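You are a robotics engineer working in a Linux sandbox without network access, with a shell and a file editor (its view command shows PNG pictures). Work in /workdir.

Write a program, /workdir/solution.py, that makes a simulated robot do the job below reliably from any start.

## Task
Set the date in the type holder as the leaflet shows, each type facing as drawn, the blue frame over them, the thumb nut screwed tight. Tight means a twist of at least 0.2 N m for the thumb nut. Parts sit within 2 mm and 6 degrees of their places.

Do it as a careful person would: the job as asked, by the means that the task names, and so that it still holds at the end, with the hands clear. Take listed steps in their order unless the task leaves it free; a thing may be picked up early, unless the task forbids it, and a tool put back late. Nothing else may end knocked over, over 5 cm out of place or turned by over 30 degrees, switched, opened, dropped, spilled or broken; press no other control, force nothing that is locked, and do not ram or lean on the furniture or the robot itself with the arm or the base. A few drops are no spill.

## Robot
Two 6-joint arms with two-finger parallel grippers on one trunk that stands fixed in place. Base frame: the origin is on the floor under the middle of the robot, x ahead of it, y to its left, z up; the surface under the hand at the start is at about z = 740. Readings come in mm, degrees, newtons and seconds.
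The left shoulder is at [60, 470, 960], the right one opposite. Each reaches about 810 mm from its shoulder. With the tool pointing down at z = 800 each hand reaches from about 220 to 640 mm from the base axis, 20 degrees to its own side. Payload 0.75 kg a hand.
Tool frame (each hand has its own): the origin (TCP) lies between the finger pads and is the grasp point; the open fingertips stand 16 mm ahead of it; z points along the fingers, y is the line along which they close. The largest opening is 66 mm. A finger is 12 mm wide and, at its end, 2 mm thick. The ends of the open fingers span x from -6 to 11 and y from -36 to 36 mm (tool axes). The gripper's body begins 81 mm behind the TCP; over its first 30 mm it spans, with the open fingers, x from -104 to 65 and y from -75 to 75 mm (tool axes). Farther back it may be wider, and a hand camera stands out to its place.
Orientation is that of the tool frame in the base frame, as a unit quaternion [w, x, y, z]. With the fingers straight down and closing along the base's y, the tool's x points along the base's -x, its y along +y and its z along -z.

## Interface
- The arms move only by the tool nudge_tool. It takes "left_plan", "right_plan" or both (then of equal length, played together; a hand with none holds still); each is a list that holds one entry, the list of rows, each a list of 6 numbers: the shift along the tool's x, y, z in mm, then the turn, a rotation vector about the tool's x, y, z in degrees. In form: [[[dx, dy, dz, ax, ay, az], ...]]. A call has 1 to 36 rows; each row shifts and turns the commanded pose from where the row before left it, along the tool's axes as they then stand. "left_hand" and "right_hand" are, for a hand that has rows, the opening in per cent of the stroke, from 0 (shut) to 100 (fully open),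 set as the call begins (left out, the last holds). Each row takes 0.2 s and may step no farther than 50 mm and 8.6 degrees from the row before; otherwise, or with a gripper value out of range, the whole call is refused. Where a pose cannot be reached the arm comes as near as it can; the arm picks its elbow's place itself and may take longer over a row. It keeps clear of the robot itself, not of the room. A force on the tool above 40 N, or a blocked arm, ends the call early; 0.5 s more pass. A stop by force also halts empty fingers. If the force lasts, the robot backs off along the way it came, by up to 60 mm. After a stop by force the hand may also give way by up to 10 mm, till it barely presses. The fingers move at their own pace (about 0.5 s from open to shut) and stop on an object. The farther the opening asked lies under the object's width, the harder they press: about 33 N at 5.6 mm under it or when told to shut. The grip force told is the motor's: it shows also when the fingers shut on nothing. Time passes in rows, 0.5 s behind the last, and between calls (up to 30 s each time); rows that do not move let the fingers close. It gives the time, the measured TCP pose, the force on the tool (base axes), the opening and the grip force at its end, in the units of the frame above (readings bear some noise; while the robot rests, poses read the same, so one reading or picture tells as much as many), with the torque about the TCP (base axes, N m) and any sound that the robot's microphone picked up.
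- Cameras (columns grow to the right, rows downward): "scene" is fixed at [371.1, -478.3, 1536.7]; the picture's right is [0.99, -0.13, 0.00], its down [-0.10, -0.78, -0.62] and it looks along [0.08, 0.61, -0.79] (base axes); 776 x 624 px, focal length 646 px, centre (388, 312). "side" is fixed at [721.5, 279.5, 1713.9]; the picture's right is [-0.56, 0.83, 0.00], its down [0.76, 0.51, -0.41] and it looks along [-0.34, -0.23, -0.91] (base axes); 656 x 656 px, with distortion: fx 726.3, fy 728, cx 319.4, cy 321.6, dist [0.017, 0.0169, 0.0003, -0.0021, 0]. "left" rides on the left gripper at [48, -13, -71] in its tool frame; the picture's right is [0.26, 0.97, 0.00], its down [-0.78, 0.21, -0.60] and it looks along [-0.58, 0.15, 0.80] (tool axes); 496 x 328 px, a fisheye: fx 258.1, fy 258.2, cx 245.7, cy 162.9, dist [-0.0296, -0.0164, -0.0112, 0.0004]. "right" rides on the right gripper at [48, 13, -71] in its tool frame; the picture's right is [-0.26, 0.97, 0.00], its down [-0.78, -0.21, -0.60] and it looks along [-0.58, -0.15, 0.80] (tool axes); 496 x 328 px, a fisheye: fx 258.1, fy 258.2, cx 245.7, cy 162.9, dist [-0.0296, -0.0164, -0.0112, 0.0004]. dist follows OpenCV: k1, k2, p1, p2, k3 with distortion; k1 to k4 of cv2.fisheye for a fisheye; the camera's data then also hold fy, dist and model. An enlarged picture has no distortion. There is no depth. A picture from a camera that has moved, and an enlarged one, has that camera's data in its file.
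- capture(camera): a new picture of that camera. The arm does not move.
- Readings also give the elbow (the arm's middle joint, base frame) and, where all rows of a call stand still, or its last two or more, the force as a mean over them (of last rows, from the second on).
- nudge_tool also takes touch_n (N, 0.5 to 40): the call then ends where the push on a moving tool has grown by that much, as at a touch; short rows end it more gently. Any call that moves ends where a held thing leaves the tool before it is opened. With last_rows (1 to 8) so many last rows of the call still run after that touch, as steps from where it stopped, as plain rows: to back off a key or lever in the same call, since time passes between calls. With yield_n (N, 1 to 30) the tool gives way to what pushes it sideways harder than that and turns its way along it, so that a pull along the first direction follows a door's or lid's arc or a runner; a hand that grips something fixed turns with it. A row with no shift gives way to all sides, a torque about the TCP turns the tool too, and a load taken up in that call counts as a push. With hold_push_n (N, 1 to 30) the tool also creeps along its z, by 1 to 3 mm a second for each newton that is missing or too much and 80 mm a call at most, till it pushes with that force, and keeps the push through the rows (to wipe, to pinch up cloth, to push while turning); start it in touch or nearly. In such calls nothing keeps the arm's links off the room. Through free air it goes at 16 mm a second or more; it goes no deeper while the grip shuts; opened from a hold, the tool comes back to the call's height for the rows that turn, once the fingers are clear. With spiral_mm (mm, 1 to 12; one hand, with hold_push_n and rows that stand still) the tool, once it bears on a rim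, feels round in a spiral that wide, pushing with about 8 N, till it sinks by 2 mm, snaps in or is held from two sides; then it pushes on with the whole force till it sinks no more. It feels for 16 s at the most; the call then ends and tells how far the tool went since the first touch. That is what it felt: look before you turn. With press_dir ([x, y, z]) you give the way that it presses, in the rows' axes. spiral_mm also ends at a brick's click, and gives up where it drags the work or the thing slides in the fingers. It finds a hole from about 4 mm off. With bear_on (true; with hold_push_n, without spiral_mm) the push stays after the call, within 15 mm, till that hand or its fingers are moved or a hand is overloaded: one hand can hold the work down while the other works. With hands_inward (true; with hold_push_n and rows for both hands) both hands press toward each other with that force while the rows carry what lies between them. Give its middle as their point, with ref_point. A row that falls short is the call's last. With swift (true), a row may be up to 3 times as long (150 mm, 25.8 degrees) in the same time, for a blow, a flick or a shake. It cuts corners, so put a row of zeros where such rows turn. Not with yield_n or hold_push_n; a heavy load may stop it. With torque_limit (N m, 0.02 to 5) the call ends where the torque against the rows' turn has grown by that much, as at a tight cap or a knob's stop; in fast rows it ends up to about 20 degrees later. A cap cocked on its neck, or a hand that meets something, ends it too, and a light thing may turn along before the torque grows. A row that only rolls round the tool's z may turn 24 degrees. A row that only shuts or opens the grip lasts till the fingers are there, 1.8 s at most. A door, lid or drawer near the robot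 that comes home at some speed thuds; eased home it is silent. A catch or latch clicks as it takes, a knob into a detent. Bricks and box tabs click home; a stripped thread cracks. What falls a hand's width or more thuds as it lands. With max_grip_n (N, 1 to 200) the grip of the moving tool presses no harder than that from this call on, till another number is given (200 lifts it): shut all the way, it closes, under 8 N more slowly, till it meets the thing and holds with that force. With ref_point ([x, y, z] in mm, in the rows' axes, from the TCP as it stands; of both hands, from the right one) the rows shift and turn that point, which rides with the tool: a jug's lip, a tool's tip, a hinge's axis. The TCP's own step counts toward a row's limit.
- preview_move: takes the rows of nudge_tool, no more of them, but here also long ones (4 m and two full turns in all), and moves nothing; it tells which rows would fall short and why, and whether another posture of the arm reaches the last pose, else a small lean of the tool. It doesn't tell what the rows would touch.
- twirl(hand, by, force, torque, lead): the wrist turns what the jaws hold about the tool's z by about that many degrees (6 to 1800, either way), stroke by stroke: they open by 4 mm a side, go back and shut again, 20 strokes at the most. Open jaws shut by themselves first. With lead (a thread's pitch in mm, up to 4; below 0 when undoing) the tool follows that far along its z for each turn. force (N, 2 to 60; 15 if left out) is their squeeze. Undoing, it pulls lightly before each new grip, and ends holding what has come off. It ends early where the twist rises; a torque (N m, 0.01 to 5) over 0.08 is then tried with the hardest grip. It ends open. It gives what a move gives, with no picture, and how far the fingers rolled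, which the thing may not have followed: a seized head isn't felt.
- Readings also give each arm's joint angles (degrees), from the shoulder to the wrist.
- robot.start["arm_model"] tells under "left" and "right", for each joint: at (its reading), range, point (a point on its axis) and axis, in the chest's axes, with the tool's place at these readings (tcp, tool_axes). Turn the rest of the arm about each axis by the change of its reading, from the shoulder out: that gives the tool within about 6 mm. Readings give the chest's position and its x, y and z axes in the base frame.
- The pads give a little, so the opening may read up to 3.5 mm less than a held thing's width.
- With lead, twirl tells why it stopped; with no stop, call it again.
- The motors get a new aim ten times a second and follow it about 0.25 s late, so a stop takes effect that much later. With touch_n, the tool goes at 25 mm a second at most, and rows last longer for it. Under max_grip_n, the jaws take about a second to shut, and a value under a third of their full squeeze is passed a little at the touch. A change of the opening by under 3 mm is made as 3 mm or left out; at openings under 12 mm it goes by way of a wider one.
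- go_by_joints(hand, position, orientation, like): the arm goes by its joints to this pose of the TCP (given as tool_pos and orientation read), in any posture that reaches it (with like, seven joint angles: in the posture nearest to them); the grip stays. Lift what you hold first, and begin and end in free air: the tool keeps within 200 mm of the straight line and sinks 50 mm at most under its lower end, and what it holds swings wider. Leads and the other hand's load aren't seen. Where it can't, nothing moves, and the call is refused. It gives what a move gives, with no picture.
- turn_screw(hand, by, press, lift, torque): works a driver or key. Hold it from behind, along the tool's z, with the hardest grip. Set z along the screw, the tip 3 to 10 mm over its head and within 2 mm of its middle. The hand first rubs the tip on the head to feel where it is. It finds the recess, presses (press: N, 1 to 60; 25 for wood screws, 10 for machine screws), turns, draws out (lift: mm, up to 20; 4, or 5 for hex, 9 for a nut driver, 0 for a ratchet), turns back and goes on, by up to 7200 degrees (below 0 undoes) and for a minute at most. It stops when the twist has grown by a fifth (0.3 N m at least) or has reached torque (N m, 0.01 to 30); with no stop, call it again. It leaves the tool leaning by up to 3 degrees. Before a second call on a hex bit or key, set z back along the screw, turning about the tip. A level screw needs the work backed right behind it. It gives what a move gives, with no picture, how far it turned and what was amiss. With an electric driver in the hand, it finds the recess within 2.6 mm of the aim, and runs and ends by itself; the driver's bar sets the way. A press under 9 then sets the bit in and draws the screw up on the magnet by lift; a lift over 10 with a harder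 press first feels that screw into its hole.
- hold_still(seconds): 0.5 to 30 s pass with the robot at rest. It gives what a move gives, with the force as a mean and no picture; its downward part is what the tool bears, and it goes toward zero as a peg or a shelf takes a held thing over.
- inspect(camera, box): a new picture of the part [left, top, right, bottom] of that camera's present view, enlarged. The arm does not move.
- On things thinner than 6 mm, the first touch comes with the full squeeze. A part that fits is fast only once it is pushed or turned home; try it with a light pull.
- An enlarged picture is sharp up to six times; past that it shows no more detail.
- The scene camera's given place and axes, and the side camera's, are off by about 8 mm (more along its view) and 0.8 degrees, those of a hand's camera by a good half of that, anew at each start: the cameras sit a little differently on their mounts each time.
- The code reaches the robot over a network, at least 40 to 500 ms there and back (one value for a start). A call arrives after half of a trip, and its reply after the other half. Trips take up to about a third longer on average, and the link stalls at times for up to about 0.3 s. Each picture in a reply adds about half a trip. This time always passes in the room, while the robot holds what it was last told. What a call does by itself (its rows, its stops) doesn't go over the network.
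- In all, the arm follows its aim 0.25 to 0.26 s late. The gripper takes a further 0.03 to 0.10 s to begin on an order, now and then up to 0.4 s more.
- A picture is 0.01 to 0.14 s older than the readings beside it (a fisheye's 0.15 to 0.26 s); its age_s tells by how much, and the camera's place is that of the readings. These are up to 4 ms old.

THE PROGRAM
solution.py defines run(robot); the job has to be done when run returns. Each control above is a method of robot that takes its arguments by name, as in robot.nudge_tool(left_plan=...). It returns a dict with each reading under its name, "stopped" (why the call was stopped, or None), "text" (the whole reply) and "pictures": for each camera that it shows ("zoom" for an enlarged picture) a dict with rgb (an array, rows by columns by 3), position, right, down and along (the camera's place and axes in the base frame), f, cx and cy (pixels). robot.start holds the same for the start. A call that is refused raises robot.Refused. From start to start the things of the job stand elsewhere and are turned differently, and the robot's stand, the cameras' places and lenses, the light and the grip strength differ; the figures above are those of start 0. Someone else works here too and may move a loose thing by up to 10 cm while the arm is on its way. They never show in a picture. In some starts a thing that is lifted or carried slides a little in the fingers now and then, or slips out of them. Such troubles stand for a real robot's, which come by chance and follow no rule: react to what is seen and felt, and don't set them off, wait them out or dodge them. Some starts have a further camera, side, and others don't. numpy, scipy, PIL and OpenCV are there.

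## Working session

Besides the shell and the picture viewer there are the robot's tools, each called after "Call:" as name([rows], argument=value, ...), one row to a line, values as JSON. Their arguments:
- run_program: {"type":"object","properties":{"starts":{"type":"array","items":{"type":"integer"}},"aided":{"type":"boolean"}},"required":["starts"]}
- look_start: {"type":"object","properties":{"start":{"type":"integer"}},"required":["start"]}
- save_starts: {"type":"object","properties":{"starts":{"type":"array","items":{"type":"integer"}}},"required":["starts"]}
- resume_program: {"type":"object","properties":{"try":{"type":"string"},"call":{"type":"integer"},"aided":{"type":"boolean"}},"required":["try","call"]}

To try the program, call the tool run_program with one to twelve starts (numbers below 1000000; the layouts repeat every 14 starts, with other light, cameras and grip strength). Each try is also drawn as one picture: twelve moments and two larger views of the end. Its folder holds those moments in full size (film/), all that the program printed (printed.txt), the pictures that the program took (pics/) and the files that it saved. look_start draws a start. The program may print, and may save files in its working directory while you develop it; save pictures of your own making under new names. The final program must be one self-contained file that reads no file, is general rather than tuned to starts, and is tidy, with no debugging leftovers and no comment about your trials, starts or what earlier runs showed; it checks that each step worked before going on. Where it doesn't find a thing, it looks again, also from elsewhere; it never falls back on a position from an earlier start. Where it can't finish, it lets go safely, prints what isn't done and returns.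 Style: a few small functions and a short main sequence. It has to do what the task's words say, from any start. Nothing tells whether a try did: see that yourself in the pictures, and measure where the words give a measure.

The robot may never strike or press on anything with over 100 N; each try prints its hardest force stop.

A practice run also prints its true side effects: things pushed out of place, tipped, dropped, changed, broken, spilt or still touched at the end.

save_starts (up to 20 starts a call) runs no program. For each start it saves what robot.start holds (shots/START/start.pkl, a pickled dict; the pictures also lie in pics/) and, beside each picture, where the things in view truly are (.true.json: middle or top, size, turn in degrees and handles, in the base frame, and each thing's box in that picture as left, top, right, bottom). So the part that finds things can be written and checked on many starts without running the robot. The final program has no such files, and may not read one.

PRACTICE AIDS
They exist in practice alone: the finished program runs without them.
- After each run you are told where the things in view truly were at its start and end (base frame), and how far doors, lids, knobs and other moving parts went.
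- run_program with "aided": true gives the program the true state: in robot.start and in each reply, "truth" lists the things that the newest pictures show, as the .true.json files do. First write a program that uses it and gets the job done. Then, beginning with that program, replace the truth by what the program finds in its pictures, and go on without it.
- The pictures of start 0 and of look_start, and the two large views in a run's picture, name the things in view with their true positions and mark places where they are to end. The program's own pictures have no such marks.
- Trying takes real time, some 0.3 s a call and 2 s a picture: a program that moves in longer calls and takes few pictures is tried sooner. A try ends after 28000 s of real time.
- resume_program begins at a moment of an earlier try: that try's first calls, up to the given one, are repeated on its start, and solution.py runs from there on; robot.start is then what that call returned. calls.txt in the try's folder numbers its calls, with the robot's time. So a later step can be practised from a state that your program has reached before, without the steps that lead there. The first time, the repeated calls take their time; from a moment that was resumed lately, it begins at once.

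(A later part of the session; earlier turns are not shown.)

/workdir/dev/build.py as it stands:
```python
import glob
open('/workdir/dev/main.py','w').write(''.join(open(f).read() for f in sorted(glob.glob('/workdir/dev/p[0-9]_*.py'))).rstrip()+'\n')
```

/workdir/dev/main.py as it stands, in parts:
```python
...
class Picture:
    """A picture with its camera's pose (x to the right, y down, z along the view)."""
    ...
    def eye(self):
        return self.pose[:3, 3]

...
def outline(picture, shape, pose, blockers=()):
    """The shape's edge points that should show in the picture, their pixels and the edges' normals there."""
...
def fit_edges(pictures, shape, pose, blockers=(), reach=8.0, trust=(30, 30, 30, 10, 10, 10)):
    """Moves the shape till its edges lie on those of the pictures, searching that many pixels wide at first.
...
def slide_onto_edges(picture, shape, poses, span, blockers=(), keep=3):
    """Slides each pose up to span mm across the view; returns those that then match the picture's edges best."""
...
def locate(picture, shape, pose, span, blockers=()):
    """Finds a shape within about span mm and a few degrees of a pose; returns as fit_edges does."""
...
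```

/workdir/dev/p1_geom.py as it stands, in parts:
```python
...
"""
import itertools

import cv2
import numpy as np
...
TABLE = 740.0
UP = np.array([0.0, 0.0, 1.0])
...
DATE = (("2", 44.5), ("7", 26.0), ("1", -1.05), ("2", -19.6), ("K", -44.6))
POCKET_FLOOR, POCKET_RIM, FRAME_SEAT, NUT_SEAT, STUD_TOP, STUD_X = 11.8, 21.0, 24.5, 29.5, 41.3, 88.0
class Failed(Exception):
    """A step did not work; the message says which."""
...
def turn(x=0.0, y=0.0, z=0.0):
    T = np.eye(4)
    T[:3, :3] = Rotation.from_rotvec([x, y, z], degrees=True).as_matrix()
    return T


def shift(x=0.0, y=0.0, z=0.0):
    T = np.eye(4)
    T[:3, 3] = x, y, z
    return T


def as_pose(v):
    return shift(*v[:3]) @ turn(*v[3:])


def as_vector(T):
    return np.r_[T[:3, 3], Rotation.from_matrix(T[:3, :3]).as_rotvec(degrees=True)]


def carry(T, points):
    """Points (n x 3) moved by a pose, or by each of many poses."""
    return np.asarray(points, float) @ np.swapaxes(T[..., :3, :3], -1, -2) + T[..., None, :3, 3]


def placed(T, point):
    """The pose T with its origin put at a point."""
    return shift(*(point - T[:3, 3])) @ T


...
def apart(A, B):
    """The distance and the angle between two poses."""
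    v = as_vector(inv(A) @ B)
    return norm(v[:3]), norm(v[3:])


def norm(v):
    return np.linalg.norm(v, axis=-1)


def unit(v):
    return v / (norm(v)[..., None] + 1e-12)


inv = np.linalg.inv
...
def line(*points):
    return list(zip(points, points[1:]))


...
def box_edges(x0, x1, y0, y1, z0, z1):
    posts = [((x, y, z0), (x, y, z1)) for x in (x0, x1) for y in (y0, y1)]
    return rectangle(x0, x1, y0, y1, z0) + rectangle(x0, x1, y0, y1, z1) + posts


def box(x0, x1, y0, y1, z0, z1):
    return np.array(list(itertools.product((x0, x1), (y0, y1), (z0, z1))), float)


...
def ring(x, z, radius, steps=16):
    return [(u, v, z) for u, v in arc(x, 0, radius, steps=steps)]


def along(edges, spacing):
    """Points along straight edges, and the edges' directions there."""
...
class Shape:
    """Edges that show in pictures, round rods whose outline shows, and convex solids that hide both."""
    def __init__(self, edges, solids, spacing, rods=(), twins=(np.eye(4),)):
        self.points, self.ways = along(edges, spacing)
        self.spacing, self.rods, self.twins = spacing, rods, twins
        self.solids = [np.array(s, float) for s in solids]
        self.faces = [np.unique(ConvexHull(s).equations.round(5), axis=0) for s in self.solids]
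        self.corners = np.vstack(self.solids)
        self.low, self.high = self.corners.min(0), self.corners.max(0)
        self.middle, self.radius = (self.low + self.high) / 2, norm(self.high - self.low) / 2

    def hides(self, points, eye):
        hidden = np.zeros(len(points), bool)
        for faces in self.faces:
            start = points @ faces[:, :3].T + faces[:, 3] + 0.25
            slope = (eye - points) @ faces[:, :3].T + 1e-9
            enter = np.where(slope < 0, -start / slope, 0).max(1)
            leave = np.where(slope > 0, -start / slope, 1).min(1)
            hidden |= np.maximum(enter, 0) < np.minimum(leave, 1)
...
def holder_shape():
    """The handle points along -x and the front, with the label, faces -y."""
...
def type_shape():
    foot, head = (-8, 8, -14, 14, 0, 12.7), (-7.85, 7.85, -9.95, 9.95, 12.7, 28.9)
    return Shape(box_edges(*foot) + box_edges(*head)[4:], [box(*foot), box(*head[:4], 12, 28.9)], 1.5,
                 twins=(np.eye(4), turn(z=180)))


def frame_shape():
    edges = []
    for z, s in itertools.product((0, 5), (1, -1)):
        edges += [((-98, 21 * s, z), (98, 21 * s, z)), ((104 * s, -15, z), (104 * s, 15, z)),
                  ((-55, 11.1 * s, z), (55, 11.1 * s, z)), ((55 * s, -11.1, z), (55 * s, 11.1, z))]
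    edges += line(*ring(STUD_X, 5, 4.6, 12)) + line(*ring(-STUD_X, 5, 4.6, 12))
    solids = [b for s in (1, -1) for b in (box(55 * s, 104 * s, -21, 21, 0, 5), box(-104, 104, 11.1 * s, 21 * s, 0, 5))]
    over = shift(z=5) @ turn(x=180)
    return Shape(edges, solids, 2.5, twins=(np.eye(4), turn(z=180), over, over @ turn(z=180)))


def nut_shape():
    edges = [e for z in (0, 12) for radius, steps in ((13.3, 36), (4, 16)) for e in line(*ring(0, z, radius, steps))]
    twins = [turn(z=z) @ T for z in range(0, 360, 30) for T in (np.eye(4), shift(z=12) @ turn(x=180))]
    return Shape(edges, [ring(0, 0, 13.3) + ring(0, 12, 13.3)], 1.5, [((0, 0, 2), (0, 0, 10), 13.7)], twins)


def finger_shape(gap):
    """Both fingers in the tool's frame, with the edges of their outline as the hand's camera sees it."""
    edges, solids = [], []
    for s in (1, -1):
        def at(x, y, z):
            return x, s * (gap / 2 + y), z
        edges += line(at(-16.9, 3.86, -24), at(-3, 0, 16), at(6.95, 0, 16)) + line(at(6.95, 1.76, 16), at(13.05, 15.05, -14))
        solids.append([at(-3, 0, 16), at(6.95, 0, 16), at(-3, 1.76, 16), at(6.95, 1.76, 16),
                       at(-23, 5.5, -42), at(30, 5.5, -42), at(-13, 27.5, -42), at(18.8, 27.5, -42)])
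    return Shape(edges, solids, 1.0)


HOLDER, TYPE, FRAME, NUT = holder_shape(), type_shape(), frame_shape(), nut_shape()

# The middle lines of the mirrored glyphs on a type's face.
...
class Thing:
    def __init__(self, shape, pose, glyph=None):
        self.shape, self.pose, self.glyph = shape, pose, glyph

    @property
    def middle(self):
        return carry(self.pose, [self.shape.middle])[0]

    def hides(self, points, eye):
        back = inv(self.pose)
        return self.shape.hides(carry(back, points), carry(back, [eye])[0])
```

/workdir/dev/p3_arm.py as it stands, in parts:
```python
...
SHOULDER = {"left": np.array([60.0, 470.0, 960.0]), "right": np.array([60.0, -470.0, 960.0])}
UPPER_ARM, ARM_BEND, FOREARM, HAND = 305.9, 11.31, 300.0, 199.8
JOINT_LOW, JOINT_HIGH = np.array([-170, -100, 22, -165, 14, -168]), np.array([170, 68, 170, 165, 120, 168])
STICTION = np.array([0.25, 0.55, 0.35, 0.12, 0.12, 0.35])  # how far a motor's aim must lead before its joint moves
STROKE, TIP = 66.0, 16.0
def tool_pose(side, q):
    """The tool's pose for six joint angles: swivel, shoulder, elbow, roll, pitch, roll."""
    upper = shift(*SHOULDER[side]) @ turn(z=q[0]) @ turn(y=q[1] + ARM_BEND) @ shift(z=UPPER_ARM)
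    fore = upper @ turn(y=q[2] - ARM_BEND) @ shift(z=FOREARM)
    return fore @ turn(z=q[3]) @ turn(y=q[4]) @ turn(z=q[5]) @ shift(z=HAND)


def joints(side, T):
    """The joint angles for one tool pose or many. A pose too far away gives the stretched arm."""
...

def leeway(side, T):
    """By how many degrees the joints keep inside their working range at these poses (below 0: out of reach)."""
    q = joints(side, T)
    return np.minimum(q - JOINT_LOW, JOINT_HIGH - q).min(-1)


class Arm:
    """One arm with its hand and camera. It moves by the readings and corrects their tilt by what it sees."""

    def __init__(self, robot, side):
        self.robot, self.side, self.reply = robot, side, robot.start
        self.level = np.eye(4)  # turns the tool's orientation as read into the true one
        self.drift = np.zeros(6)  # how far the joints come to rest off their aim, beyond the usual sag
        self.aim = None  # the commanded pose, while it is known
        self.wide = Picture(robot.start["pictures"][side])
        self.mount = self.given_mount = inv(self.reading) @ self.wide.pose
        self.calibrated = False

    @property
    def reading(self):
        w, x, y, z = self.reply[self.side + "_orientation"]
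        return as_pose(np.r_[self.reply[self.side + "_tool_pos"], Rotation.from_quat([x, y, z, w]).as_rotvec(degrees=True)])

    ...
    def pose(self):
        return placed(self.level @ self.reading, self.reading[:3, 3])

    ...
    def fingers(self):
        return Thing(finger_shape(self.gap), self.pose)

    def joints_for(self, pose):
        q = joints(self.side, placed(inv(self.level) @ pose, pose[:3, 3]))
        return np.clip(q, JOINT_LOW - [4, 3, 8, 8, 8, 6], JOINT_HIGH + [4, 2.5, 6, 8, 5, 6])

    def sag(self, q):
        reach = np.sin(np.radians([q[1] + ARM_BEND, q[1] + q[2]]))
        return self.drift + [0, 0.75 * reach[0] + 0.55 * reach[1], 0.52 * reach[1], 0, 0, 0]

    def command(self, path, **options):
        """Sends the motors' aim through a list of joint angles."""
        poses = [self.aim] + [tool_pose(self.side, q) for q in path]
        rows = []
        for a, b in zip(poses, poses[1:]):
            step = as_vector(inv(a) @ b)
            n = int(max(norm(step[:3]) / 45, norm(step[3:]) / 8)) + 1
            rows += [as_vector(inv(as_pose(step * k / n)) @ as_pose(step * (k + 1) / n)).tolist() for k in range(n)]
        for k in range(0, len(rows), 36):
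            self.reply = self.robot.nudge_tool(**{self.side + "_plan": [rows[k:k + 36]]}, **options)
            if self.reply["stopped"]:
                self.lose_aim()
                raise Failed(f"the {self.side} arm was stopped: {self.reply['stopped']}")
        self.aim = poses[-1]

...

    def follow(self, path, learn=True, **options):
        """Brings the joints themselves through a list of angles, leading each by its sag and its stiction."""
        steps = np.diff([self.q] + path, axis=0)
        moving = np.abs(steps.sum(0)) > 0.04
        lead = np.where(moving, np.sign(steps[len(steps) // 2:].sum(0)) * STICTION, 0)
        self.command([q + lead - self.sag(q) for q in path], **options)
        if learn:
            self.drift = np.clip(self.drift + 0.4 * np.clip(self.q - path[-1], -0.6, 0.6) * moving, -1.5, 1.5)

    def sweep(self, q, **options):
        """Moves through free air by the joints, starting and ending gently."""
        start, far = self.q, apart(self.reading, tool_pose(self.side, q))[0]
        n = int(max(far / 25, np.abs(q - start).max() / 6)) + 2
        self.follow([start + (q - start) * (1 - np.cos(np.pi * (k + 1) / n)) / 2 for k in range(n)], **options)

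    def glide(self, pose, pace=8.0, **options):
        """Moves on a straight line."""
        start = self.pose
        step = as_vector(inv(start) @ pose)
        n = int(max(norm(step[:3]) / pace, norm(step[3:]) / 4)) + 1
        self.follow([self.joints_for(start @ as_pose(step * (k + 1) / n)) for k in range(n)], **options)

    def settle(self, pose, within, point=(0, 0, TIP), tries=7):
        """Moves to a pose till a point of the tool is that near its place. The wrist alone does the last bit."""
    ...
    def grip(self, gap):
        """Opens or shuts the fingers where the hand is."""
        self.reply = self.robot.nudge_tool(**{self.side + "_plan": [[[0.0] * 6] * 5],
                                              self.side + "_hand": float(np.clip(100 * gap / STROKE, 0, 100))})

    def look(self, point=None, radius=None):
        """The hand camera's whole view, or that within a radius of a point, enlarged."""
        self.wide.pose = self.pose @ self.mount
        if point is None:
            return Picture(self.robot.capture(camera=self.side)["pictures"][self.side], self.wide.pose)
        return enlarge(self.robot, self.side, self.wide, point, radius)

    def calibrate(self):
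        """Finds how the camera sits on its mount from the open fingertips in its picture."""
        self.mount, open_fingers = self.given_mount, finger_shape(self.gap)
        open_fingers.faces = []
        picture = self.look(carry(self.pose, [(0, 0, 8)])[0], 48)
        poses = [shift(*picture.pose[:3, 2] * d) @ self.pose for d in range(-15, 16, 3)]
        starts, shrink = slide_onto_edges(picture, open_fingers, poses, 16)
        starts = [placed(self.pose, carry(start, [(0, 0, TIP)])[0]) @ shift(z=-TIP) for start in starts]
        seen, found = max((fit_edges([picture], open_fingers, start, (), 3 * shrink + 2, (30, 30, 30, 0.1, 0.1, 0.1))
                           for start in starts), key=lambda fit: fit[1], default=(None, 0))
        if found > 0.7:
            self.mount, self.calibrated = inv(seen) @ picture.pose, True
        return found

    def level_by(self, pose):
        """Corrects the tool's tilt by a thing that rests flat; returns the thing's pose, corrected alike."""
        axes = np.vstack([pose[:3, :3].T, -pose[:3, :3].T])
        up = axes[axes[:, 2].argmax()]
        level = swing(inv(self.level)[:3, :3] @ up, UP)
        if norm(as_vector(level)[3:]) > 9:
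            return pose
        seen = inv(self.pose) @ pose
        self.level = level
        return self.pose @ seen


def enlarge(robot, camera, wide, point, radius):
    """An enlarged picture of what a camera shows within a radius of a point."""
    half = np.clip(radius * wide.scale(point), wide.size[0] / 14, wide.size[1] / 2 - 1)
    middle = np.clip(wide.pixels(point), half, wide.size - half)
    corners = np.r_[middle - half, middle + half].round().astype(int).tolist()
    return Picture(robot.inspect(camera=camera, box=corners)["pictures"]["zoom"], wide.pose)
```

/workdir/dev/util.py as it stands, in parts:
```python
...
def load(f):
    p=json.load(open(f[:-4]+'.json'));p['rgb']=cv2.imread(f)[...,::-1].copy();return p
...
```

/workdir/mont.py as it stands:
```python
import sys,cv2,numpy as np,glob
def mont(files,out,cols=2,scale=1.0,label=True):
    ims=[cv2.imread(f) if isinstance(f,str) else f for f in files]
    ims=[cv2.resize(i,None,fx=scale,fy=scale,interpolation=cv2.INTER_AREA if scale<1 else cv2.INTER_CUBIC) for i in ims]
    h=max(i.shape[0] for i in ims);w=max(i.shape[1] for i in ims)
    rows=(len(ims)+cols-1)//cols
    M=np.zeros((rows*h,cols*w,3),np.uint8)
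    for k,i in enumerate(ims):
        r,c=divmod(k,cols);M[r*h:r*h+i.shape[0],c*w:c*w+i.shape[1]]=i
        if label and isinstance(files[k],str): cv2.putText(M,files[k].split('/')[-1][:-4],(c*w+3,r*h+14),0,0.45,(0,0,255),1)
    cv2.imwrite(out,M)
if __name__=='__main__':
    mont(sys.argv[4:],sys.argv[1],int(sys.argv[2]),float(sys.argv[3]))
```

View /workdir/v/a.png

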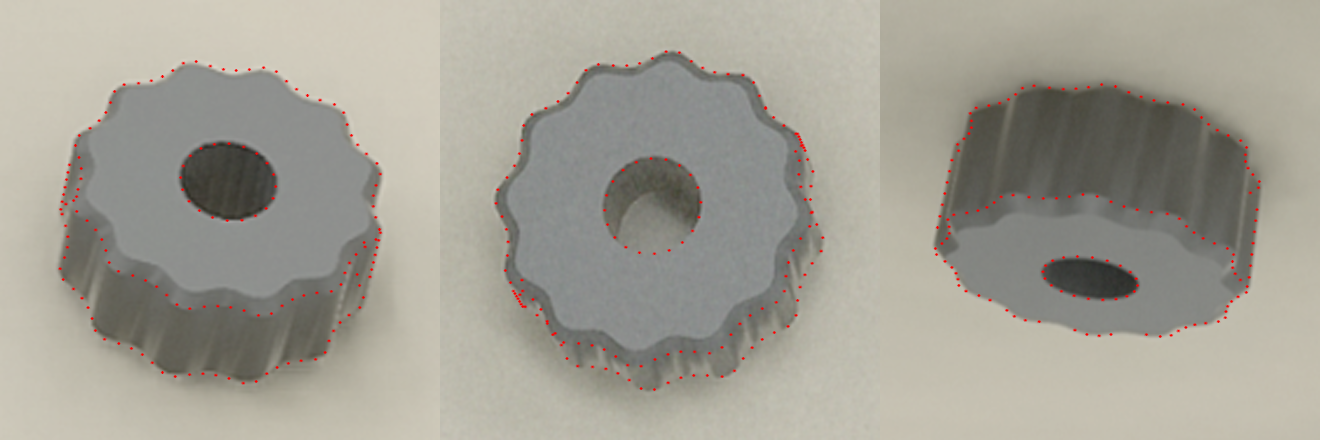

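```bash
cd /workdir/dev; python3 - <<'E'
import json,glob,pickle
names={}
for s in range(20):
    d={}
    for f in glob.glob(f'../shots/{s}/pics/*.true.json'):
        for t in json.load(open(f))['things']:
            d.setdefault(t['name'],[]).append(t)
            names.setdefault(t['name'],set()).add((tuple(t['size']),tuple(t['foot_top_z'])))
    l=[t for n in d if 'leaf' in n or 'instr' in n or 'sheet' in n for t in d[n]]
    p=pickle.load(open(f'../shots/{s}/start.pkl','rb'))
    print(s,[round(x) for x in p['pictures']['scene']['position']],round(p['pictures']['scene']['f']),p['pictures']['scene']['rgb'].shape[:2],[(t['centre'],t['yaw']) for t in l][:1])
for n,v in names.items(): print(n,list(v)[:4])
p=pickle.load(open(f'../shots/0/start.pkl','rb'))
print(p.keys()); print([ (j['range']) for j in p['arm_model']['left']['joints']] if 'joints' in p['arm_model']['left'] else p['arm_model']['left'])
E
cat ../solution.py | head -40; cat ../runs/009_start22/calls.txt | head -5
```

```text
0 [371, -478, 1537] 646 (624, 776) []
1 [768, -598, 1489] 593 (624, 776) [([719.0, -41.0, 873.0], -88.0)]
2 [276, 776, 1422] 826 (624, 776) []
3 [160, 671, 1448] 775 (624, 776) []
4 [164, -1043, 1570] 857 (624, 776) []
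5 [-84, -143, 1476] 778 (624, 776) [([807.0, 155.0, 873.0], -108.0)]
6 [860, 513, 1576] 728 (624, 776) []
7 [829, -416, 1645] 603 (624, 776) []
8 [858, -301, 1601] 696 (624, 776) []
9 [511, 612, 1568] 710 (624, 776) []
10 [292, -723, 1377] 736 (624, 776) []
11 [415, -537, 1662] 606 (624, 776) []
12 [775, 463, 1577] 657 (624, 776) []
13 [598, -603, 1650] 700 (624, 776) []
14 [351, -592, 1398] 665 (624, 776) []
15 [868, -355, 1615] 556 (624, 776) [([719.0, -41.0, 873.0], -88.0)]
16 [298, 781, 1420] 805 (624, 776) []
17 [809, -505, 1583] 554 (624, 776) [([755.0, -130.0, 873.0], -94.0)]
18 [132, -719, 1394] 822 (624, 776) []
19 [518, 857, 1351] 702 (624, 776) []
type holder [((273.0, 48.0, 41.0), (740.0, 781.0))]
figure one type [((16.0, 28.0, 31.0), (740.0, 770.0)), ((16.0, 28.0, 31.0), (740.0, 756.0))]
letter kay type [((16.0, 28.0, 31.0), (740.0, 770.0))]
figure two type [((16.0, 28.0, 31.0), (748.0, 778.0)), ((16.0, 28.0, 31.0), (740.0, 770.0)), ((16.0, 28.0, 31.0), (740.0, 756.0))]
figure seven type [((16.0, 28.0, 31.0), (739.0, 780.0)), ((16.0, 28.0, 31.0), (740.0, 770.0))]
blue clamp frame [((208.0, 42.0, 5.0), (756.0, 761.0))]
thumb nut [((28.0, 28.0, 12.0), (740.0, 752.0))]
figure five type [((16.0, 28.0, 31.0), (748.0, 778.0))]
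frame rest [((160.0, 60.0, 16.0), (740.0, 756.0))]
type board [((180.0, 110.0, 8.0), (740.0, 748.0))]
figure three type [((16.0, 28.0, 31.0), (748.0, 778.0))]
blue dosing cup [((46.0, 46.0, 37.0), (740.0, 777.0))]
steel hopper [((97.0, 95.0, 92.0), (740.0, 832.0))]
date type leaflet [((420.0, 193.0, 265.0), (740.0, 1005.0))]
dict_keys(['stopped', 'text', 'time_s', 'left_tool_pos', 'left_orientation', 'left_contact_force', 'left_ft_torque', 'left_finger_gap', 'left_grip_force', 'left_joint angles', 'left_elbow', 'right_tool_pos', 'right_orientation', 'right_contact_force', 'right_ft_torque', 'right_finger_gap', 'right_grip_force', 'right_joint angles', 'right_elbow', 'chest position', 'chest axes', 'pictures', 'arm_model'])
{'at': [49.47, 2.41, 0.0, 83.29, 0.11, 95.54, 49.32], 'range': [[-175.0, 175.0], [-104.0, 70.0], [0.0, 0.0], [2.0, 178.0], [-175.0, 175.0], [-105.0, 126.0], [-175.0, 175.0]], 'point': [[60.0, 470.0, -48.0], [60.0, 470.0, 0.0], [60.0, 470.0, 0.0], [106.9, 415.2, 297.2], [236.5, 263.6, 312.2], [301.3, 187.8, 319.7], [299.6, 189.4, 215.0]], 'axis': [[0.0, 0.0, -1.0], [0.7601, 0.6498, 0.0], [0.0, 0.0, 0.0], [0.7601, 0.6498, 0.0], [-0.648, 0.758, -0.0749], [0.7602, 0.6497, -0.002], [0.0157, -0.0153, 0.9998]], 'slides': [False, False, False, False, False, False, False], 'tcp': [298.2, 190.8, 120.0], 'tool_axes': [[-0.9999, 0.002, 0.0149], [0.0022, 0.9999, 0.0152], [-0.0149, 0.0153, -0.9998]]}
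import sys;sys.path.insert(0,'/workdir/dev')
from fit_holder import *
def run(robot):
    L=Arm(robot,'left');G=down([400,100,830],20);L.go(G);q0=ik('left',G);log=[]
    def step(qs,tag):
        L.path([fk('left',q) for q in qs]);log.append((tag,qs[-1],L.r))
    for j in (4,3,5,0,1,2):
        q=q0.copy()
        for d in [1]*10+[-1]*14+[1]*4:
            q=q.copy();q[j]+=d*(.08 if j in (0,3,4) else .2);step([q,q],j)
    pickle.dump(log,open('id.pkl','wb'))
1 1.4 s go_by_joints
2 2.4 s nudge_tool
3 3.5 s nudge_tool
4 4.5 s nudge_tool
5 5.4 s nudge_tool
```

```bash
cd /workdir/dev; python3 - <<'E'
s=open('p1_geom.py').read()
s=s.replace('''import itertools

import cv2''','''import functools
import itertools
from typing import NamedTuple

import cv2''')
s=s.replace('''        self.middle, self.radius = (self.low + self.high) / 2, norm(self.high - self.low) / 2
''','''        self.middle, self.radius = (self.low + self.high) / 2, norm(self.high - self.low) / 2
        struts = {tuple(sorted(map(tuple, s[list(pair)]))) for s in self.solids for face in ConvexHull(s).simplices
                  for pair in itertools.combinations(face, 2)}
        self.skin = np.unique(np.vstack([self.corners, along(list(struts), 14)[0]]), axis=0)

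    def distance(self, points):
        """Roughly how far points lie outside the solids."""
        return np.min([(points @ faces[:, :3].T + faces[:, 3]).max(-1) for faces in self.faces], axis=0)
''')
a=s.index('def nut_shape');b=s.index('def finger_shape')
s=s[:a]+'''def nut_shape():
    angles = np.radians(np.arange(0, 361, 5))
    radii, edges = 14 - 1.3 * np.abs(np.cos(6 * angles)) ** 1.5, []
    for rim, face in ((1, 0), (11, 12)):
        edges += line(*[(r * np.cos(a), r * np.sin(a), rim) for r, a in zip(radii, angles)]) + line(*ring(0, face, 4.25, 20))
    twins = [turn(z=z) for z in range(0, 360, 30)]
    return Shape(edges, [ring(0, 0, 12.9, 12) + ring(0, 12, 12.9, 12)], 1.2, [((0, 0, 2), (0, 0, 10), 13.8)], twins)


def slab_shape(length, width, height):
    """A wooden block. Its solid is a little lower, as the fingertips may come down to it."""
    x, y = length / 2, width / 2
    return Shape(box_edges(-x, x, -y, y, 0, height), [box(-x, x, -y, y, 0, height - 2.5)], 4)


@functools.cache
'''+s[b:]
s=s.replace('''    over = shift(z=5) @ turn(x=180)
    return Shape(edges, solids, 2.5, twins=(np.eye(4), turn(z=180), over, over @ turn(z=180)))''','''    return Shape(edges, solids, 2.5, twins=(np.eye(4), turn(z=180)))''')
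s=s.replace('''1.5,
                 twins=(np.eye(4), turn(z=180)))''','1.5)')
s=s.replace('''HOLDER, TYPE, FRAME, NUT = holder_shape(), type_shape(), frame_shape(), nut_shape()
''','''@functools.cache
def hand_shape(gap):
    """The fingers, their carriers, the camera and the gripper's body."""
    carriers = [box(-32, 32, s * gap / 2, s * (gap / 2 + 44), -81, -42) for s in (1, -1)]
    body = [box(28, 70, -36, 36, -110, -62), box(-108, 60, -78, 78, -200, -78)]
    return Shape([((0, 0, 0), (0, 0, 1))], finger_shape(gap).solids + carriers + body, 1.0)


HOLDER, TYPE, FRAME, NUT = holder_shape(), type_shape(), frame_shape(), nut_shape()
BOARD, REST = slab_shape(180, 110, 8), slab_shape(160, 60, 16)
''')
s=s.rstrip()+'''


def clearance(shape, poses, things):
    """Roughly how far a shape at each of these poses stays from the things and from the table, up to 30 mm."""
    least = np.minimum(carry(poses, shape.corners)[..., 2].min(1) - TABLE + 2.5, 30)
    for thing in things:
        relative = inv(thing.pose) @ poses
        near = shape.distance(carry(inv(relative), [thing.shape.middle])[:, 0]) < thing.shape.radius + least
        if near.any():
            ours = thing.shape.distance(carry(relative[near], shape.skin)).min(1)
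            theirs = shape.distance(carry(inv(relative[near]), thing.shape.skin)).min(1)
            least[near] = np.min([least[near], ours, theirs], axis=0)
    return least


'''
open('p1_geom.py','w').write(s)

s=open('p3_arm.py').read()
a=s.index('def leeway');b=s.index('    @property\n    def reading')
s=s[:a]+'''def leeway(side, T):
    """By how many degrees the joints, and by how many mm the wrist, keep within their range at these poses."""
    q = joints(side, T)
    wrist = norm(T[..., :3, 3] - HAND * T[..., :3, 2] - SHOULDER[side])
    return np.minimum(np.minimum(q - JOINT_LOW, JOINT_HIGH - q).min(-1), UPPER_ARM + FOREARM - 2 - wrist)


class Arm:
    """One arm with its hand and camera. It moves by the readings and corrects them by what it sees."""

    def __init__(self, robot, side):
        self.robot, self.side, self.reply = robot, side, robot.start
        self.twist, self.offset = np.eye(4), np.zeros(3)  # take the tool's pose as read to the true one
        self.drift = np.zeros(6)  # how far the joints come to rest off their aim, beyond the usual sag
        self.aim = None  # the commanded pose, while it is known
        self.load = None  # the thing in the fingers, with its pose in the tool's frame
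        self.wide = Picture(robot.start["pictures"][side])
        self.mount = self.given_mount = inv(self.reading) @ self.wide.pose
        self.calibrated = False

'''+s[b:]
s=s.replace("np.array([-170, -100, 22, -165, 14, -168])","np.array([-170, -100, 0, -165, 14, -168])")
s=s.replace("placed(self.level @ self.reading, self.reading[:3, 3])","placed(self.twist @ self.reading, self.reading[:3, 3] + self.offset)")
s=s.replace("joints(self.side, placed(inv(self.level) @ pose, pose[:3, 3]))","joints(self.side, placed(inv(self.twist) @ pose, pose[:3, 3] - self.offset))")
s=s.replace("JOINT_LOW - [4, 3, 8, 8, 8, 6]","JOINT_LOW - [4, 3, -16, 8, 8, 6]")
s=s.replace("finger_shape(self.gap), self.pose)","finger_shape(round(self.gap)), self.pose)")
a=s.index('    def command(');b=s.index('    def follow(')
s=s[:a]+'''    def send(self, rows, **options):
        """Runs rows of steps along the tool's axes."""
        for k in range(0, len(rows), 36):
            self.reply = self.robot.nudge_tool(**{self.side + "_plan": [rows[k:k + 36]]}, **options)
            if self.reply["stopped"]:
                self.aim = None
                raise Failed(f"the {self.side} arm was stopped: {self.reply['stopped']}")

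    def command(self, path, **options):
        """Sends the motors' aim through a list of joint angles."""
        if self.aim is None:
            self.regain_aim()
        poses, rows = [self.aim] + [tool_pose(self.side, q) for q in path], []
        for a, b in zip(poses, poses[1:]):
            step = as_vector(inv(a) @ b)
            n = int(max(norm(step[:3]) / 45, norm(step[3:]) / 8)) + 1
            rows += [as_vector(inv(as_pose(step * k / n)) @ as_pose(step * (k + 1) / n)).tolist() for k in range(n)]
        self.send(rows, **options)
        self.aim = poses[-1]

    def regain_aim(self):
        """Makes the commanded pose a known one again."""
        q = self.q - self.sag(self.q)
        aim = tool_pose(self.side, q)
        x, y, z, w = Rotation.from_matrix(aim[:3, :3]).as_quat().tolist()
        like = np.insert(q * ([-1, 1, 1, -1, 1, -1] if self.side == "left" else 1), 2, 0).tolist()
        self.reply = self.robot.go_by_joints(hand=self.side, position=aim[:3, 3].tolist(), orientation=[w, x, y, z], like=like)
        self.aim = aim

'''+s[b:]
a=s.index('    def sweep(');b=s.index('    def glide(')
s=s[:a]+'''    def relax(self):
        """Stops pressing on what the hand has met."""
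        self.command([self.q - self.sag(self.q)])

    def travel(self, pose, things):
        """Moves through free air by the joints, on the lowest arch that keeps clear of the things."""
        start, end = self.q, self.joints_for(pose)
        n = int(max(apart(self.pose, pose)[0] / 22, np.abs(end - start).max() / 5)) + 3
        share = (1 - np.cos(np.linspace(0, np.pi, n + 1)))[:, None] / 2
        middle, paths = tool_pose(self.side, (start + end) / 2), []
        inward = unit((SHOULDER[self.side] - middle[:3, 3]) * [1, 1, 0])
        for up, back in ((0, 0), (25, 10), (50, 30), (90, 70), (120, 140)):
            arch = joints(self.side, shift(*(up * UP + back * inward)) @ middle) - (start + end) / 2
            path = start + (end - start) * share + arch * np.sin(np.pi * share)
            room = self.room(np.array([self.believed(tool_pose(self.side, q)) for q in path]), things)
            paths.append((min(room.min(), min(room[0], room[-1], 28) - 2), -up, list(path[1:])))
        self.follow(max(paths)[2])

    def room(self, poses, things):
        """How far the hand and its load stay from the things at these poses."""
        room = clearance(hand_shape(round(self.gap)), poses, things)
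        return np.minimum(room, clearance(self.load.shape, poses @ self.load.pose, things)) if self.load else room

'''+s[b:]
s=s.replace('''    @property
    def pose(self):
        return placed(self.twist @ self.reading, self.reading[:3, 3] + self.offset)
''','''    def believed(self, reading):
        return placed(self.twist @ reading, reading[:3, 3] + self.offset)

    @property
    def pose(self):
        return self.believed(self.reading)
''')
s=s.replace('''        self.reply = self.robot.nudge_tool(**{self.side + "_plan": [[[0.0] * 6] * 5],
                                              self.side + "_hand": float(np.clip(100 * gap / STROKE, 0, 100))})''','''        self.send([[0.0] * 6] * 5, **{self.side + "_hand": float(np.clip(100 * gap / STROKE, 0, 100))})''')
s=s.replace('''        self.mount, open_fingers = self.given_mount, finger_shape(self.gap)
        open_fingers.faces = []
''','''        self.mount, open_fingers = self.given_mount, finger_shape.__wrapped__(self.gap)
        open_fingers.faces = []
''')
a=s.index('    def level_by(');b=s.index('def enlarge(')
s=s[:a]+'''    def register(self, seen, known):
        """Corrects the tool's pose, given that a thing at a known pose was seen at another."""
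        true = known @ inv(seen) @ self.pose
        self.twist, self.offset = placed(true @ inv(self.reading), np.zeros(3)), true[:3, 3] - self.reading[:3, 3]


'''+s[b:]
open('p3_arm.py','w').write(s)
E
cat > p5_plan.py <<'E'
# ---------------------------------------------------------------- grasps and plans

class Grasp(NamedTuple):
    tool: np.ndarray  # the tool's pose in the thing's frame
    width: float
    opening: int
    price: float


class Plan(NamedTuple):
    side: str
    grasp: Grasp
    source: np.ndarray  # the thing's pose once the closing fingers have squared it up
    target: np.ndarray
    price: float


def grasps_at(point, yaws, tilts, depth, width, price=0):
    """Grasps whose fingertips reach a depth past a point, leaning about the line along which they close."""
    return [Grasp(shift(*point) @ turn(z=yaw) @ turn(y=180 + tilt) @ shift(-1, 0, depth - TIP), width, round(width + 15), price)
            for yaw in yaws for tilt in tilts]


UPRIGHT, LEANING = range(-20, 21, 10), [s * tilt for s in (1, -1) for tilt in range(30, 141, 10)]
GRASPS = {
    TYPE: (grasps_at((0, 0, 22), (0, 180), UPRIGHT, 5.3, 19.9) + grasps_at((0, 0, 22), (0, 180), LEANING, 2, 19.9)
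           + grasps_at((0, 0, 16), (90, 270), [*UPRIGHT, *LEANING], 3, 16, 2)),
    NUT: grasps_at((0, 0, 6), range(0, 360, 30), [*UPRIGHT, *LEANING], 2.5, 27.3),
    FRAME: [g for x in range(-40, 41, 10) for g in grasps_at((x, 0, 2.5), (0, 180), [0], 2.5, 42, abs(x))],
    HOLDER: [g for x in range(-90, 91, 30) for g in grasps_at((x, 0, 12), (0, 180), range(-50, 51, 10), 3, 48, abs(x) / 10)],
}
CARRY, STAND_OFF = 62.0, 55.0  # how high things are carried; from how far the hand first looks at them


def lean(tools):
    return np.degrees(np.arccos(np.clip(-tools[..., 2, 2], -1, 1)))


def strain(side, tools):
    """A price for holding the tool at each pose and just above it; infinite where the arm can't."""
    spare = np.minimum(leeway(side, tools), leeway(side, shift(z=CARRY) @ tools) + 6)
    return np.where((spare > 8) & (lean(tools) < 56), 1.5 * np.maximum(24 - spare, 0) + 0.3 * lean(tools), np.inf)


def crowding(grasp, tools, things, extra=15):
    """A price for how near the open hand comes to things on its way in and out; infinite where it would touch."""
    hand = hand_shape(round(grasp.width + extra))
    room = np.min([clearance(hand, tools @ shift(z=-back), things) for back in (0, 25, STAND_OFF)], axis=0)
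    return np.where(room > 2, 4 * np.maximum(9 - room, 0), np.inf)


def takes(thing, others):
    """The ways to take a thing, cheapest first."""
    plans = []
    for side, skew in itertools.product(SHOULDER, (0, 10, -10, 20, -20) if thing.shape is TYPE else (0,)):
        source = shift(*thing.middle) @ turn(z=skew) @ shift(*-thing.middle) @ thing.pose
        grasps = GRASPS[thing.shape]
        for grasp, price in zip(grasps, strain(side, source @ np.array([g.tool for g in grasps]))):
            if price < np.inf:
                price += grasp.price + 1.2 * abs(skew) + crowding(grasp, (source @ grasp.tool)[None], others)[0]
                plans.append(Plan(side, grasp, source, None, price))
    return sorted((plan for plan in plans if plan.price < np.inf), key=lambda plan: plan.price)


def fittings(shape, seat, others):
    """The ways to fit a part at its seat."""
    plans, most = [], 21 if shape is TYPE else 1
    for side, grasp, twin in itertools.product(SHOULDER, GRASPS[shape], shape.twins):
        tool = (seat @ twin @ grasp.tool)[None]
        if lean(tool)[0] < most and not (shape is TYPE and grasp.width < 18):
            price = strain(side, tool)[0] + 0.7 * lean(tool)[0] + (shape is NUT) * abs(joints(side, tool)[0, 5]) / 10
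            if price < np.inf:
                plans.append(Plan(side, grasp, None, seat @ twin, price + crowding(grasp, tool, others, 8)[0]))
    return [plan for plan in plans if plan.price < np.inf]


def direct_plan(ways_in, ways_out):
    """The cheapest way to take a part and fit it with the same grasp, if there is one."""
    plans = [a._replace(target=b.target, price=a.price + b.price) for a in ways_in for b in ways_out
             if a.side == b.side and a.grasp is b.grasp]
    return min(plans, key=lambda plan: plan.price, default=None)


def staging_plan(thing, ways_in, ways_out, others, spots):
    """The cheapest way to set a part down upright on one of the free spots, best where it can be fitted from."""
    poses = np.array([shift(x, y, TABLE) for x, y, _ in spots])[:, None] @ np.array([turn(z=a) for a in range(0, 360, 20)])
    prices = np.repeat(spots[:, 2] + 0.03 * norm(spots[:, :2] - thing.middle[:2]), poses.shape[1])
    poses = poses.reshape(-1, 4, 4)
    handy = 80 + np.min([strain(side, poses @ turn(y=180)) for side in SHOULDER], axis=0) + 0.1 * np.abs(poses[:, 1, 3])
    onward = {(way.side, id(way.grasp)): way for way in sorted(ways_out, key=lambda way: -way.price)}
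    onward = sorted(onward.values(), key=lambda way: way.price)[:12]
    prices += np.min([handy] + [strain(way.side, poses @ way.grasp.tool) + way.price for way in onward], axis=0)
    poses, prices, plans = poses[prices < np.inf], prices[prices < np.inf], []
    for way in ways_in[:60] if len(poses) else ():
        total = prices + way.price + strain(way.side, poses @ way.grasp.tool)
        best = np.argsort(total)[:12]
        if total[best[0]] < min([plan.price for plan in plans], default=np.inf):
            total = total[best] + crowding(way.grasp, poses[best] @ way.grasp.tool, others)
            total[clearance(thing.shape, shift(z=12) @ poses[best], others) < 12] = np.inf
            plans.append(way._replace(target=poses[best[total.argmin()]], price=total.min()))
    return min((plan for plan in plans if plan.price < np.inf), key=lambda plan: plan.price, default=None)


E
cat > p6_work.py <<'E'
# ---------------------------------------------------------------- handling the parts

def sight(arm, thing, others, span, point=None, radius=None):
    """Finds a resting thing and the load in the hand camera's picture, and corrects the arm by it."""
    picture = arm.look(thing.middle if point is None else point, radius or thing.shape.radius + span)
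    blockers = [arm.fingers] + ([find_load(arm, picture)] if arm.load else [])
    pose, found = locate(picture, thing.shape, thing.pose, span, blockers + others)
    note("sight", thing.shape, found, arm, picture, pose)
    if found < 0.6 or apart(pose, thing.pose)[1] > 13:
        raise Failed("a part is not where it was")
    arm.register(pose, thing.pose)


def find_load(arm, picture):
    """Measures how the load lies in the fingers; returns it with its pose in the room."""
    shape, expected = arm.load.shape, arm.pose @ arm.load.pose
    pose, found = fit_edges([picture], shape, expected, [arm.fingers], 6)
    if found < 0.8:
        poses = [arm.pose @ shift(z=8) @ turn(y=a) @ shift(z=d - 8) @ arm.load.pose for a in range(-24, 25, 6) for d in (-4, 0, 4)]
        starts, shrink = slide_onto_edges(picture, shape, poses, 8, [arm.fingers], 4)
        fits = [fit_edges([picture], shape, start, [arm.fingers], 3 * shrink + 2) for start in starts]
        pose, found = max([(pose, found)] + fits, key=lambda fit: fit[1])
    note("load", shape, found, arm, picture, pose)
    if found < 0.55:
        raise Failed("the part is not in the fingers as it should be")
    arm.load.pose = inv(arm.pose) @ pose
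    return Thing(shape, pose)


def take(arm, thing, plan, others):
    """Brings the open fingers round a thing, looking at it on the way, and shuts them."""
    tool = plan.source @ plan.grasp.tool
    point, radius = carry(tool, [(0, 0, 10)])[0], min(thing.shape.radius, 70)
    arm.grip(plan.grasp.opening + 8)
    arm.travel(shift(z=15) @ tool @ shift(z=-STAND_OFF), others + [thing])
    sight(arm, thing, others, 30, point, radius + 35)
    arm.glide(tool @ shift(z=-26))
    sight(arm, thing, others, 7, point, radius + 10)
    arm.grip(plan.grasp.opening)
    arm.settle(tool @ shift(z=-22), 1.5)
    arm.glide(tool @ shift(z=-3), 5)
    sight(arm, thing, others, 4, point, radius + 8)
    arm.settle(tool, 0.8, tries=5)
    arm.grip(0)
    note("grip", arm.gap, plan.grasp.width, as_vector(inv(tool) @ arm.pose))
    if abs(arm.gap - plan.grasp.width) > 2.5:
        raise Failed("the fingers did not close on the part as planned")
    held = inv(arm.pose) @ plan.source
    arm.load = Thing(thing.shape, placed(inv(plan.grasp.tool), held[:3, 3] * [1, 0, 1] + inv(plan.grasp.tool)[:3, 3] * [0, 1, 0]), thing.glyph)


def lift(arm):
    """Raises the load to the height at which it is carried."""
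    lowest = carry(arm.pose @ arm.load.pose, arm.load.shape.corners)[:, 2].min()
    arm.glide(shift(z=max(TABLE + CARRY - lowest, 5)) @ arm.pose)


def lower(arm, pose, depth):
    """Lowers the load toward a pose and up to a depth past it; returns how far above the pose it came to rest."""
    tool = pose @ inv(arm.load.pose)
    aim = shift(z=-depth) @ tool
    start = arm.pose
    n = int(apart(start, aim)[0] / 3) + 1
    arm.follow([arm.joints_for(placed(aim, start[:3, 3] + (aim - start)[:3, 3] * (k + 1) / n)) for k in range(n)], learn=False)
    return arm.pose[2, 3] - tool[2, 3]


def let_go(arm, extra):
    """Opens the fingers a little and draws them back."""
    arm.relax()
    arm.grip(arm.gap + extra)
    arm.load = None
    arm.glide(arm.pose @ shift(z=-30), 6)


def set_down(arm, pose, others):
    """Carries the load to a pose on the table and leaves it there."""
    arm.travel(shift(z=CARRY) @ pose @ inv(arm.load.pose), others)
    find_load(arm, arm.look(carry(arm.pose, [(0, 0, 14)])[0], min(arm.load.shape.radius, 70) + 8))
    arm.settle(shift(z=16) @ pose @ inv(arm.load.pose), 2.0, tries=3)
    for depth in (6, 13, 20, 27):
        above = lower(arm, pose, depth)
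        note("set down", depth, above)
        if above > 4.5 - depth:
            break
    let_go(arm, 15)
    arm.glide(shift(z=35) @ arm.pose)


def hover(arm, holder, seat, height, within, others, span=4):
    """Steers the load, by sight, to a height above its seat in the holder."""
    goal = shift(z=height) @ seat
    radius = 100 if arm.load.shape is FRAME else 48 + span
    for _ in range(4):
        before = arm.pose @ arm.load.pose
        sight(arm, holder, others, span, seat[:3, 3] + UP * (10 + height / 2), radius)
        change, span = apart(before, arm.pose @ arm.load.pose), 4
        far = apart(goal, arm.pose @ arm.load.pose)
        done = arm.settle(goal @ inv(arm.load.pose), within, arm.load.pose[:3, 3])
        note("hover", height, change, far, done, as_vector(inv(goal) @ arm.pose @ arm.load.pose))
        if done and far[0] < 4 * within + 1 and far[1] < 2 * within + 1:
            return
    raise Failed("the hand did not come to rest over the holder")


E
cat > wrap.py <<'E'
"""dev helpers: notes, overlays, truth."""
import main,cv2,numpy as np,time,pickle
from main import *
np.set_printoptions(precision=1,suppress=True,linewidth=200)
NAMES={id(v):k for k,v in vars(main).items() if isinstance(v,Shape)}
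N=[0];LOG=open('log.txt','w');ROBOT=[None]
def draw(P,sh,T,bl=(),im=None):
    im=P.rgb[...,::-1].copy() if im is None else im
    for u in outline(P,sh,T,bl)[1]: cv2.circle(im,tuple((u*16).astype(int)),14,(0,0,255),-1,cv2.LINE_AA,4)
    return im
def fmt(a):
    if isinstance(a,Shape): return NAMES.get(id(a),'shape')
    if isinstance(a,(float,np.floating)): return f'{a:.2f}'
    if isinstance(a,tuple): return '('+' '.join(map(fmt,a))+')'
    return str(a)
def note(*a):
    if a[0] in('sight','load'):
        tag,sh,found,arm,P,T=a;N[0]+=1
        cv2.imwrite(f'o{N[0]:03d}_{tag}.jpg',draw(P,sh,T,[arm.fingers]))
        a=(tag,N[0],arm.side,sh,found,'gap',arm.gap,'in tool',as_vector(inv(arm.pose)@T)[:3],'off',arm.offset,as_vector(arm.twist)[3:])
    print(f'[{ROBOT[0].n}]' if ROBOT[0] else '',*map(fmt,a),file=LOG,flush=True)
main.note=note
class Spy:
    def __init__(s,r): s.r=r;s.start=r.start;s.Refused=r.Refused;s.n=0;s.last=r.start;ROBOT[0]=s
    def __getattr__(s,k):
        def f(**kw):
            s.last=getattr(s.r,k)(**kw);s.n+=1
            if s.last.get('stopped') or k=='twirl': print('   ',k,s.last['text'][:600].replace('\n',' | '),file=LOG,flush=True)
            return s.last
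        return f
GL=dict(one='1',two='2',three='3',five='5',seven='7',kay='K')
def things_of(truth):
    out=[]
    for t in (truth['things'] if isinstance(truth,dict) else truth):
        n=t['name'];W=shift(*t['centre'][:2],t['foot_top_z'][0])@turn(z=t['yaw'])
        if n=='type holder': out.append(Thing(HOLDER,W@shift(32.5)))
        elif n.endswith(' type'): out.append(Thing(TYPE,W,GL[n.split()[1]]))
        elif n=='thumb nut': out.append(Thing(NUT,W))
        elif n=='blue clamp frame': out.append(Thing(FRAME,W))
        elif n=='frame rest': out.append(Thing(REST,W))
        elif n=='type board': out.append(Thing(BOARD,W))
    return out
E
python3 build.py
cat > ../solution.py <<'E'
import sys;sys.path.insert(0,'/workdir/dev')
from wrap import *
def run(robot):
    robot=Spy(robot)
    things=things_of(robot.start['truth'])
    L,R=Arm(robot,'left'),Arm(robot,'right')
    for a in (L,R):
        note('cal',a.calibrate(),as_vector(inv(a.given_mount)@a.mount))
    R.travel(tool_pose('right',np.array([60,-60,150,0,90,0.])),[])
    holder=[t for t in things if t.shape is HOLDER][0]
    seated=[]
    for g,x in (DATE[1],DATE[2],DATE[4]):
        t=[t for t in things if t.glyph==g][0]
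        others=[o for o in things if o is not t];seat=holder.pose@shift(x,0,POCKET_FLOOR)
        plan=direct_plan(takes(t,others),fittings(TYPE,seat,others))
        note(g,plan and (plan.side,plan.price))
        if not plan: continue
        a=L if plan.side=='left' else R
        take(a,t,plan,others);lift(a)
        a.travel(shift(z=52)@seat@inv(a.load.pose),others)
        hover(a,holder,seat,38,1.3,seated,30)
        hover(a,holder,seat,14.5,0.6,seated)
        note('above',lower(a,seat,4))
        sight(a,holder,seated,4,seat[:3,3]+UP*10,50);note('seated',as_vector(inv(seat)@a.pose@a.load.pose))
        let_go(a,8);t.pose=seat;seated.append(t)
        sight(a,holder,seated,4,seat[:3,3]+UP*10,60)
        a.glide(shift(z=35)@a.pose)
        break
E
```

```text
(no output)
```

Call:
run_program(starts=[0], aided=true)

```text
start 0: the program ran to its end; ended at 64 s after 51 calls; force stops 0; side effects: none; picture: runs/010_start0/film.png
truly, at the start (base frame, mm): type holder middle [415.0, 55.0, 761.0], turned 174.0 degrees; figure one type middle [605.0, -212.0, 755.0], turned -118.0 degrees; letter kay type middle [422.0, -40.0, 755.0], turned 62.0 degrees; figure two type middle [591.0, -92.0, 755.0], turned 170.0 degrees; figure seven type middle [472.0, 137.0, 755.0], turned 54.0 degrees; figure two type middle [335.0, -227.0, 755.0], turned -83.0 degrees; blue clamp frame middle [455.0, 361.0, 758.0], turned -74.0 degrees; thumb nut middle [604.0, 59.0, 746.0], turned -75.0 degrees; figure five type middle [476.0, -76.0, 763.0], turned -90.0 degrees; frame rest middle [455.0, 361.0, 748.0], turned -74.0 degrees; type board middle [505.0, -145.0, 744.0], turned -90.0 degrees; figure three type middle [534.0, -145.0, 763.0],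 turned -90.0 degrees
truly, at the end (base frame, mm): type holder middle [415.0, 55.0, 761.0], turned 174.0 degrees; figure one type middle [605.0, -212.0, 755.0], turned -118.0 degrees; letter kay type middle [422.0, -40.0, 755.0], turned 62.0 degrees; figure two type middle [591.0, -92.0, 755.0], turned 170.0 degrees; figure seven type middle [357.0, 60.0, 767.0], turned 174.0 degrees; figure two type middle [335.0, -227.0, 755.0], turned -83.0 degrees; blue clamp frame middle [455.0, 361.0, 758.0], turned -74.0 degrees; thumb nut middle [604.0, 59.0, 746.0], turned -75.0 degrees; figure five type middle [476.0, -76.0, 763.0], turned -90.0 degrees; type board middle [505.0, -145.0, 744.0], turned -90.0 degrees; figure three type middle [534.0, -145.0, 763.0], turned -90.0 degrees; frame rest middle [455.0, 361.0, 748.0], turned -74.0 degrees; date type leaflet middle [784.0, 116.0, 873.0], turned -76.0 degrees
```

```bash
cd /workdir/runs/010_start0; cat log.txt; python3 ../../mont.py ../../v/a.png 4 0.6 $(ls o*.jpg | tail -12)
```

```text
[1] cal 0.99 [ 1.4 -2.2 -0.4  0.  -0.  -0.4]
[2] cal 1.00 [ 2.2 -2.6 -5.9 -0.   0.  -0.3]
[4] 7 (left 19.82)
[8] sight 1 left TYPE 0.98 gap 43.00 in tool [ -7.1   3.9 100.8] off [0. 0. 0.] [0. 0. 0.]
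[10] sight 2 left TYPE 0.96 gap 43.00 in tool [-0.1 -1.6 59.2] off [ 1.   5.1 -0.6] [ 2.2 -0.7 -0.8]
[16] sight 3 left TYPE 0.89 gap 35.10 in tool [ 0.1 -1.2 39.2] off [ 2.2  4.3 -1.3] [ 3.   0.2 -1.2]
[21] grip 19.10 19.90 [-0.3  0.4 -0.6 -0.4 -0.   0.1]
[24] load 4 left TYPE 0.93 gap 19.10 in tool [ 0.9  0.  33.8] off [ 2.1  5.  -1.6] [ 2.9 -0.3 -1.2]
[24] sight 5 left HOLDER 0.99 gap 19.10 in tool [-24.4   1.4  96.2] off [ 2.1  5.  -1.6] [ 2.9 -0.3 -1.2]
[25] hover 38 (2.46 2.12) (12.63 1.96) True [-0.1  0.7  0.8  0.2 -0.   0. ]
[26] load 6 left TYPE 0.97 gap 19.10 in tool [ 1.5 -0.8 32.1] off [ 0.8  5.  -3.2] [ 1.8  0.1 -1.4]
[26] sight 7 left HOLDER 0.98 gap 19.10 in tool [-24.4   0.   84.7] off [ 0.8  5.  -3.2] [ 1.8  0.1 -1.4]
[27] hover 38 (1.96 1.02) (2.95 1.20) True [-0.1 -0.1  0.9  0.  -0.  -0.1]
[28] load 8 left TYPE 0.93 gap 19.10 in tool [ 1.2 -0.3 32.8] off [ 0.8  5.1 -3.2] [ 1.9  0.1 -1.3]
[28] sight 9 left HOLDER 1.00 gap 19.10 in tool [-24.4  -2.4  83.2] off [ 0.8  5.1 -3.2] [ 1.9  0.1 -1.3]
[35] hover 14.50 (0.73 0.98) (24.01 0.94) False [-0.6  1.1 -0.2  0.3 -0.2 -0.3]
[36] load 10 left TYPE 0.95 gap 19.10 in tool [ 1.2 -0.3 32.9] off [ 0.4  5.1 -2.9] [ 1.8 -0.1 -1.3]
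[36] sight 11 left HOLDER 1.00 gap 19.10 in tool [-23.7   0.4  58.6] off [ 0.4  5.1 -2.9] [ 1.8 -0.1 -1.3]
[43] hover 14.50 (0.67 0.41) (1.45 0.90) False [ 0.2 -0.  -0.5 -0.1  0.  -0.1]
[44] load 12 left TYPE 0.96 gap 19.10 in tool [ 1.3 -0.4 32.8] off [ 0.9  5.3 -3.3] [ 2.   0.  -1.3]
[44] sight 13 left HOLDER 0.98 gap 19.10 in tool [-24.6  -0.8  59.2] off [ 0.9  5.3 -3.3] [ 2.   0.  -1.3]
[44] hover 14.50 (0.46 0.13) (0.29 0.19) True [ 0.1  0.2 -0.2 -0.2  0.  -0. ]
[45] above 0.25
[46] load 14 left TYPE 0.85 gap 19.10 in tool [ 1.6 -0.2 32.3] off [ 1.   5.1 -3.1] [ 2.1 -0.  -1.4]
[46] sight 15 left HOLDER 0.99 gap 19.10 in tool [-24.5   0.2  45. ] off [ 1.   5.1 -3.1] [ 2.1 -0.  -1.4]
[46] seated [ 0.2  0.6  0.7 -0.3 -0.3 -0.1]
[50] sight 16 left HOLDER 0.98 gap 27.10 in tool [-25.2  -0.3  71.5] off [ 1.   5.2 -3. ] [ 1.9 -0.  -1.4]
```

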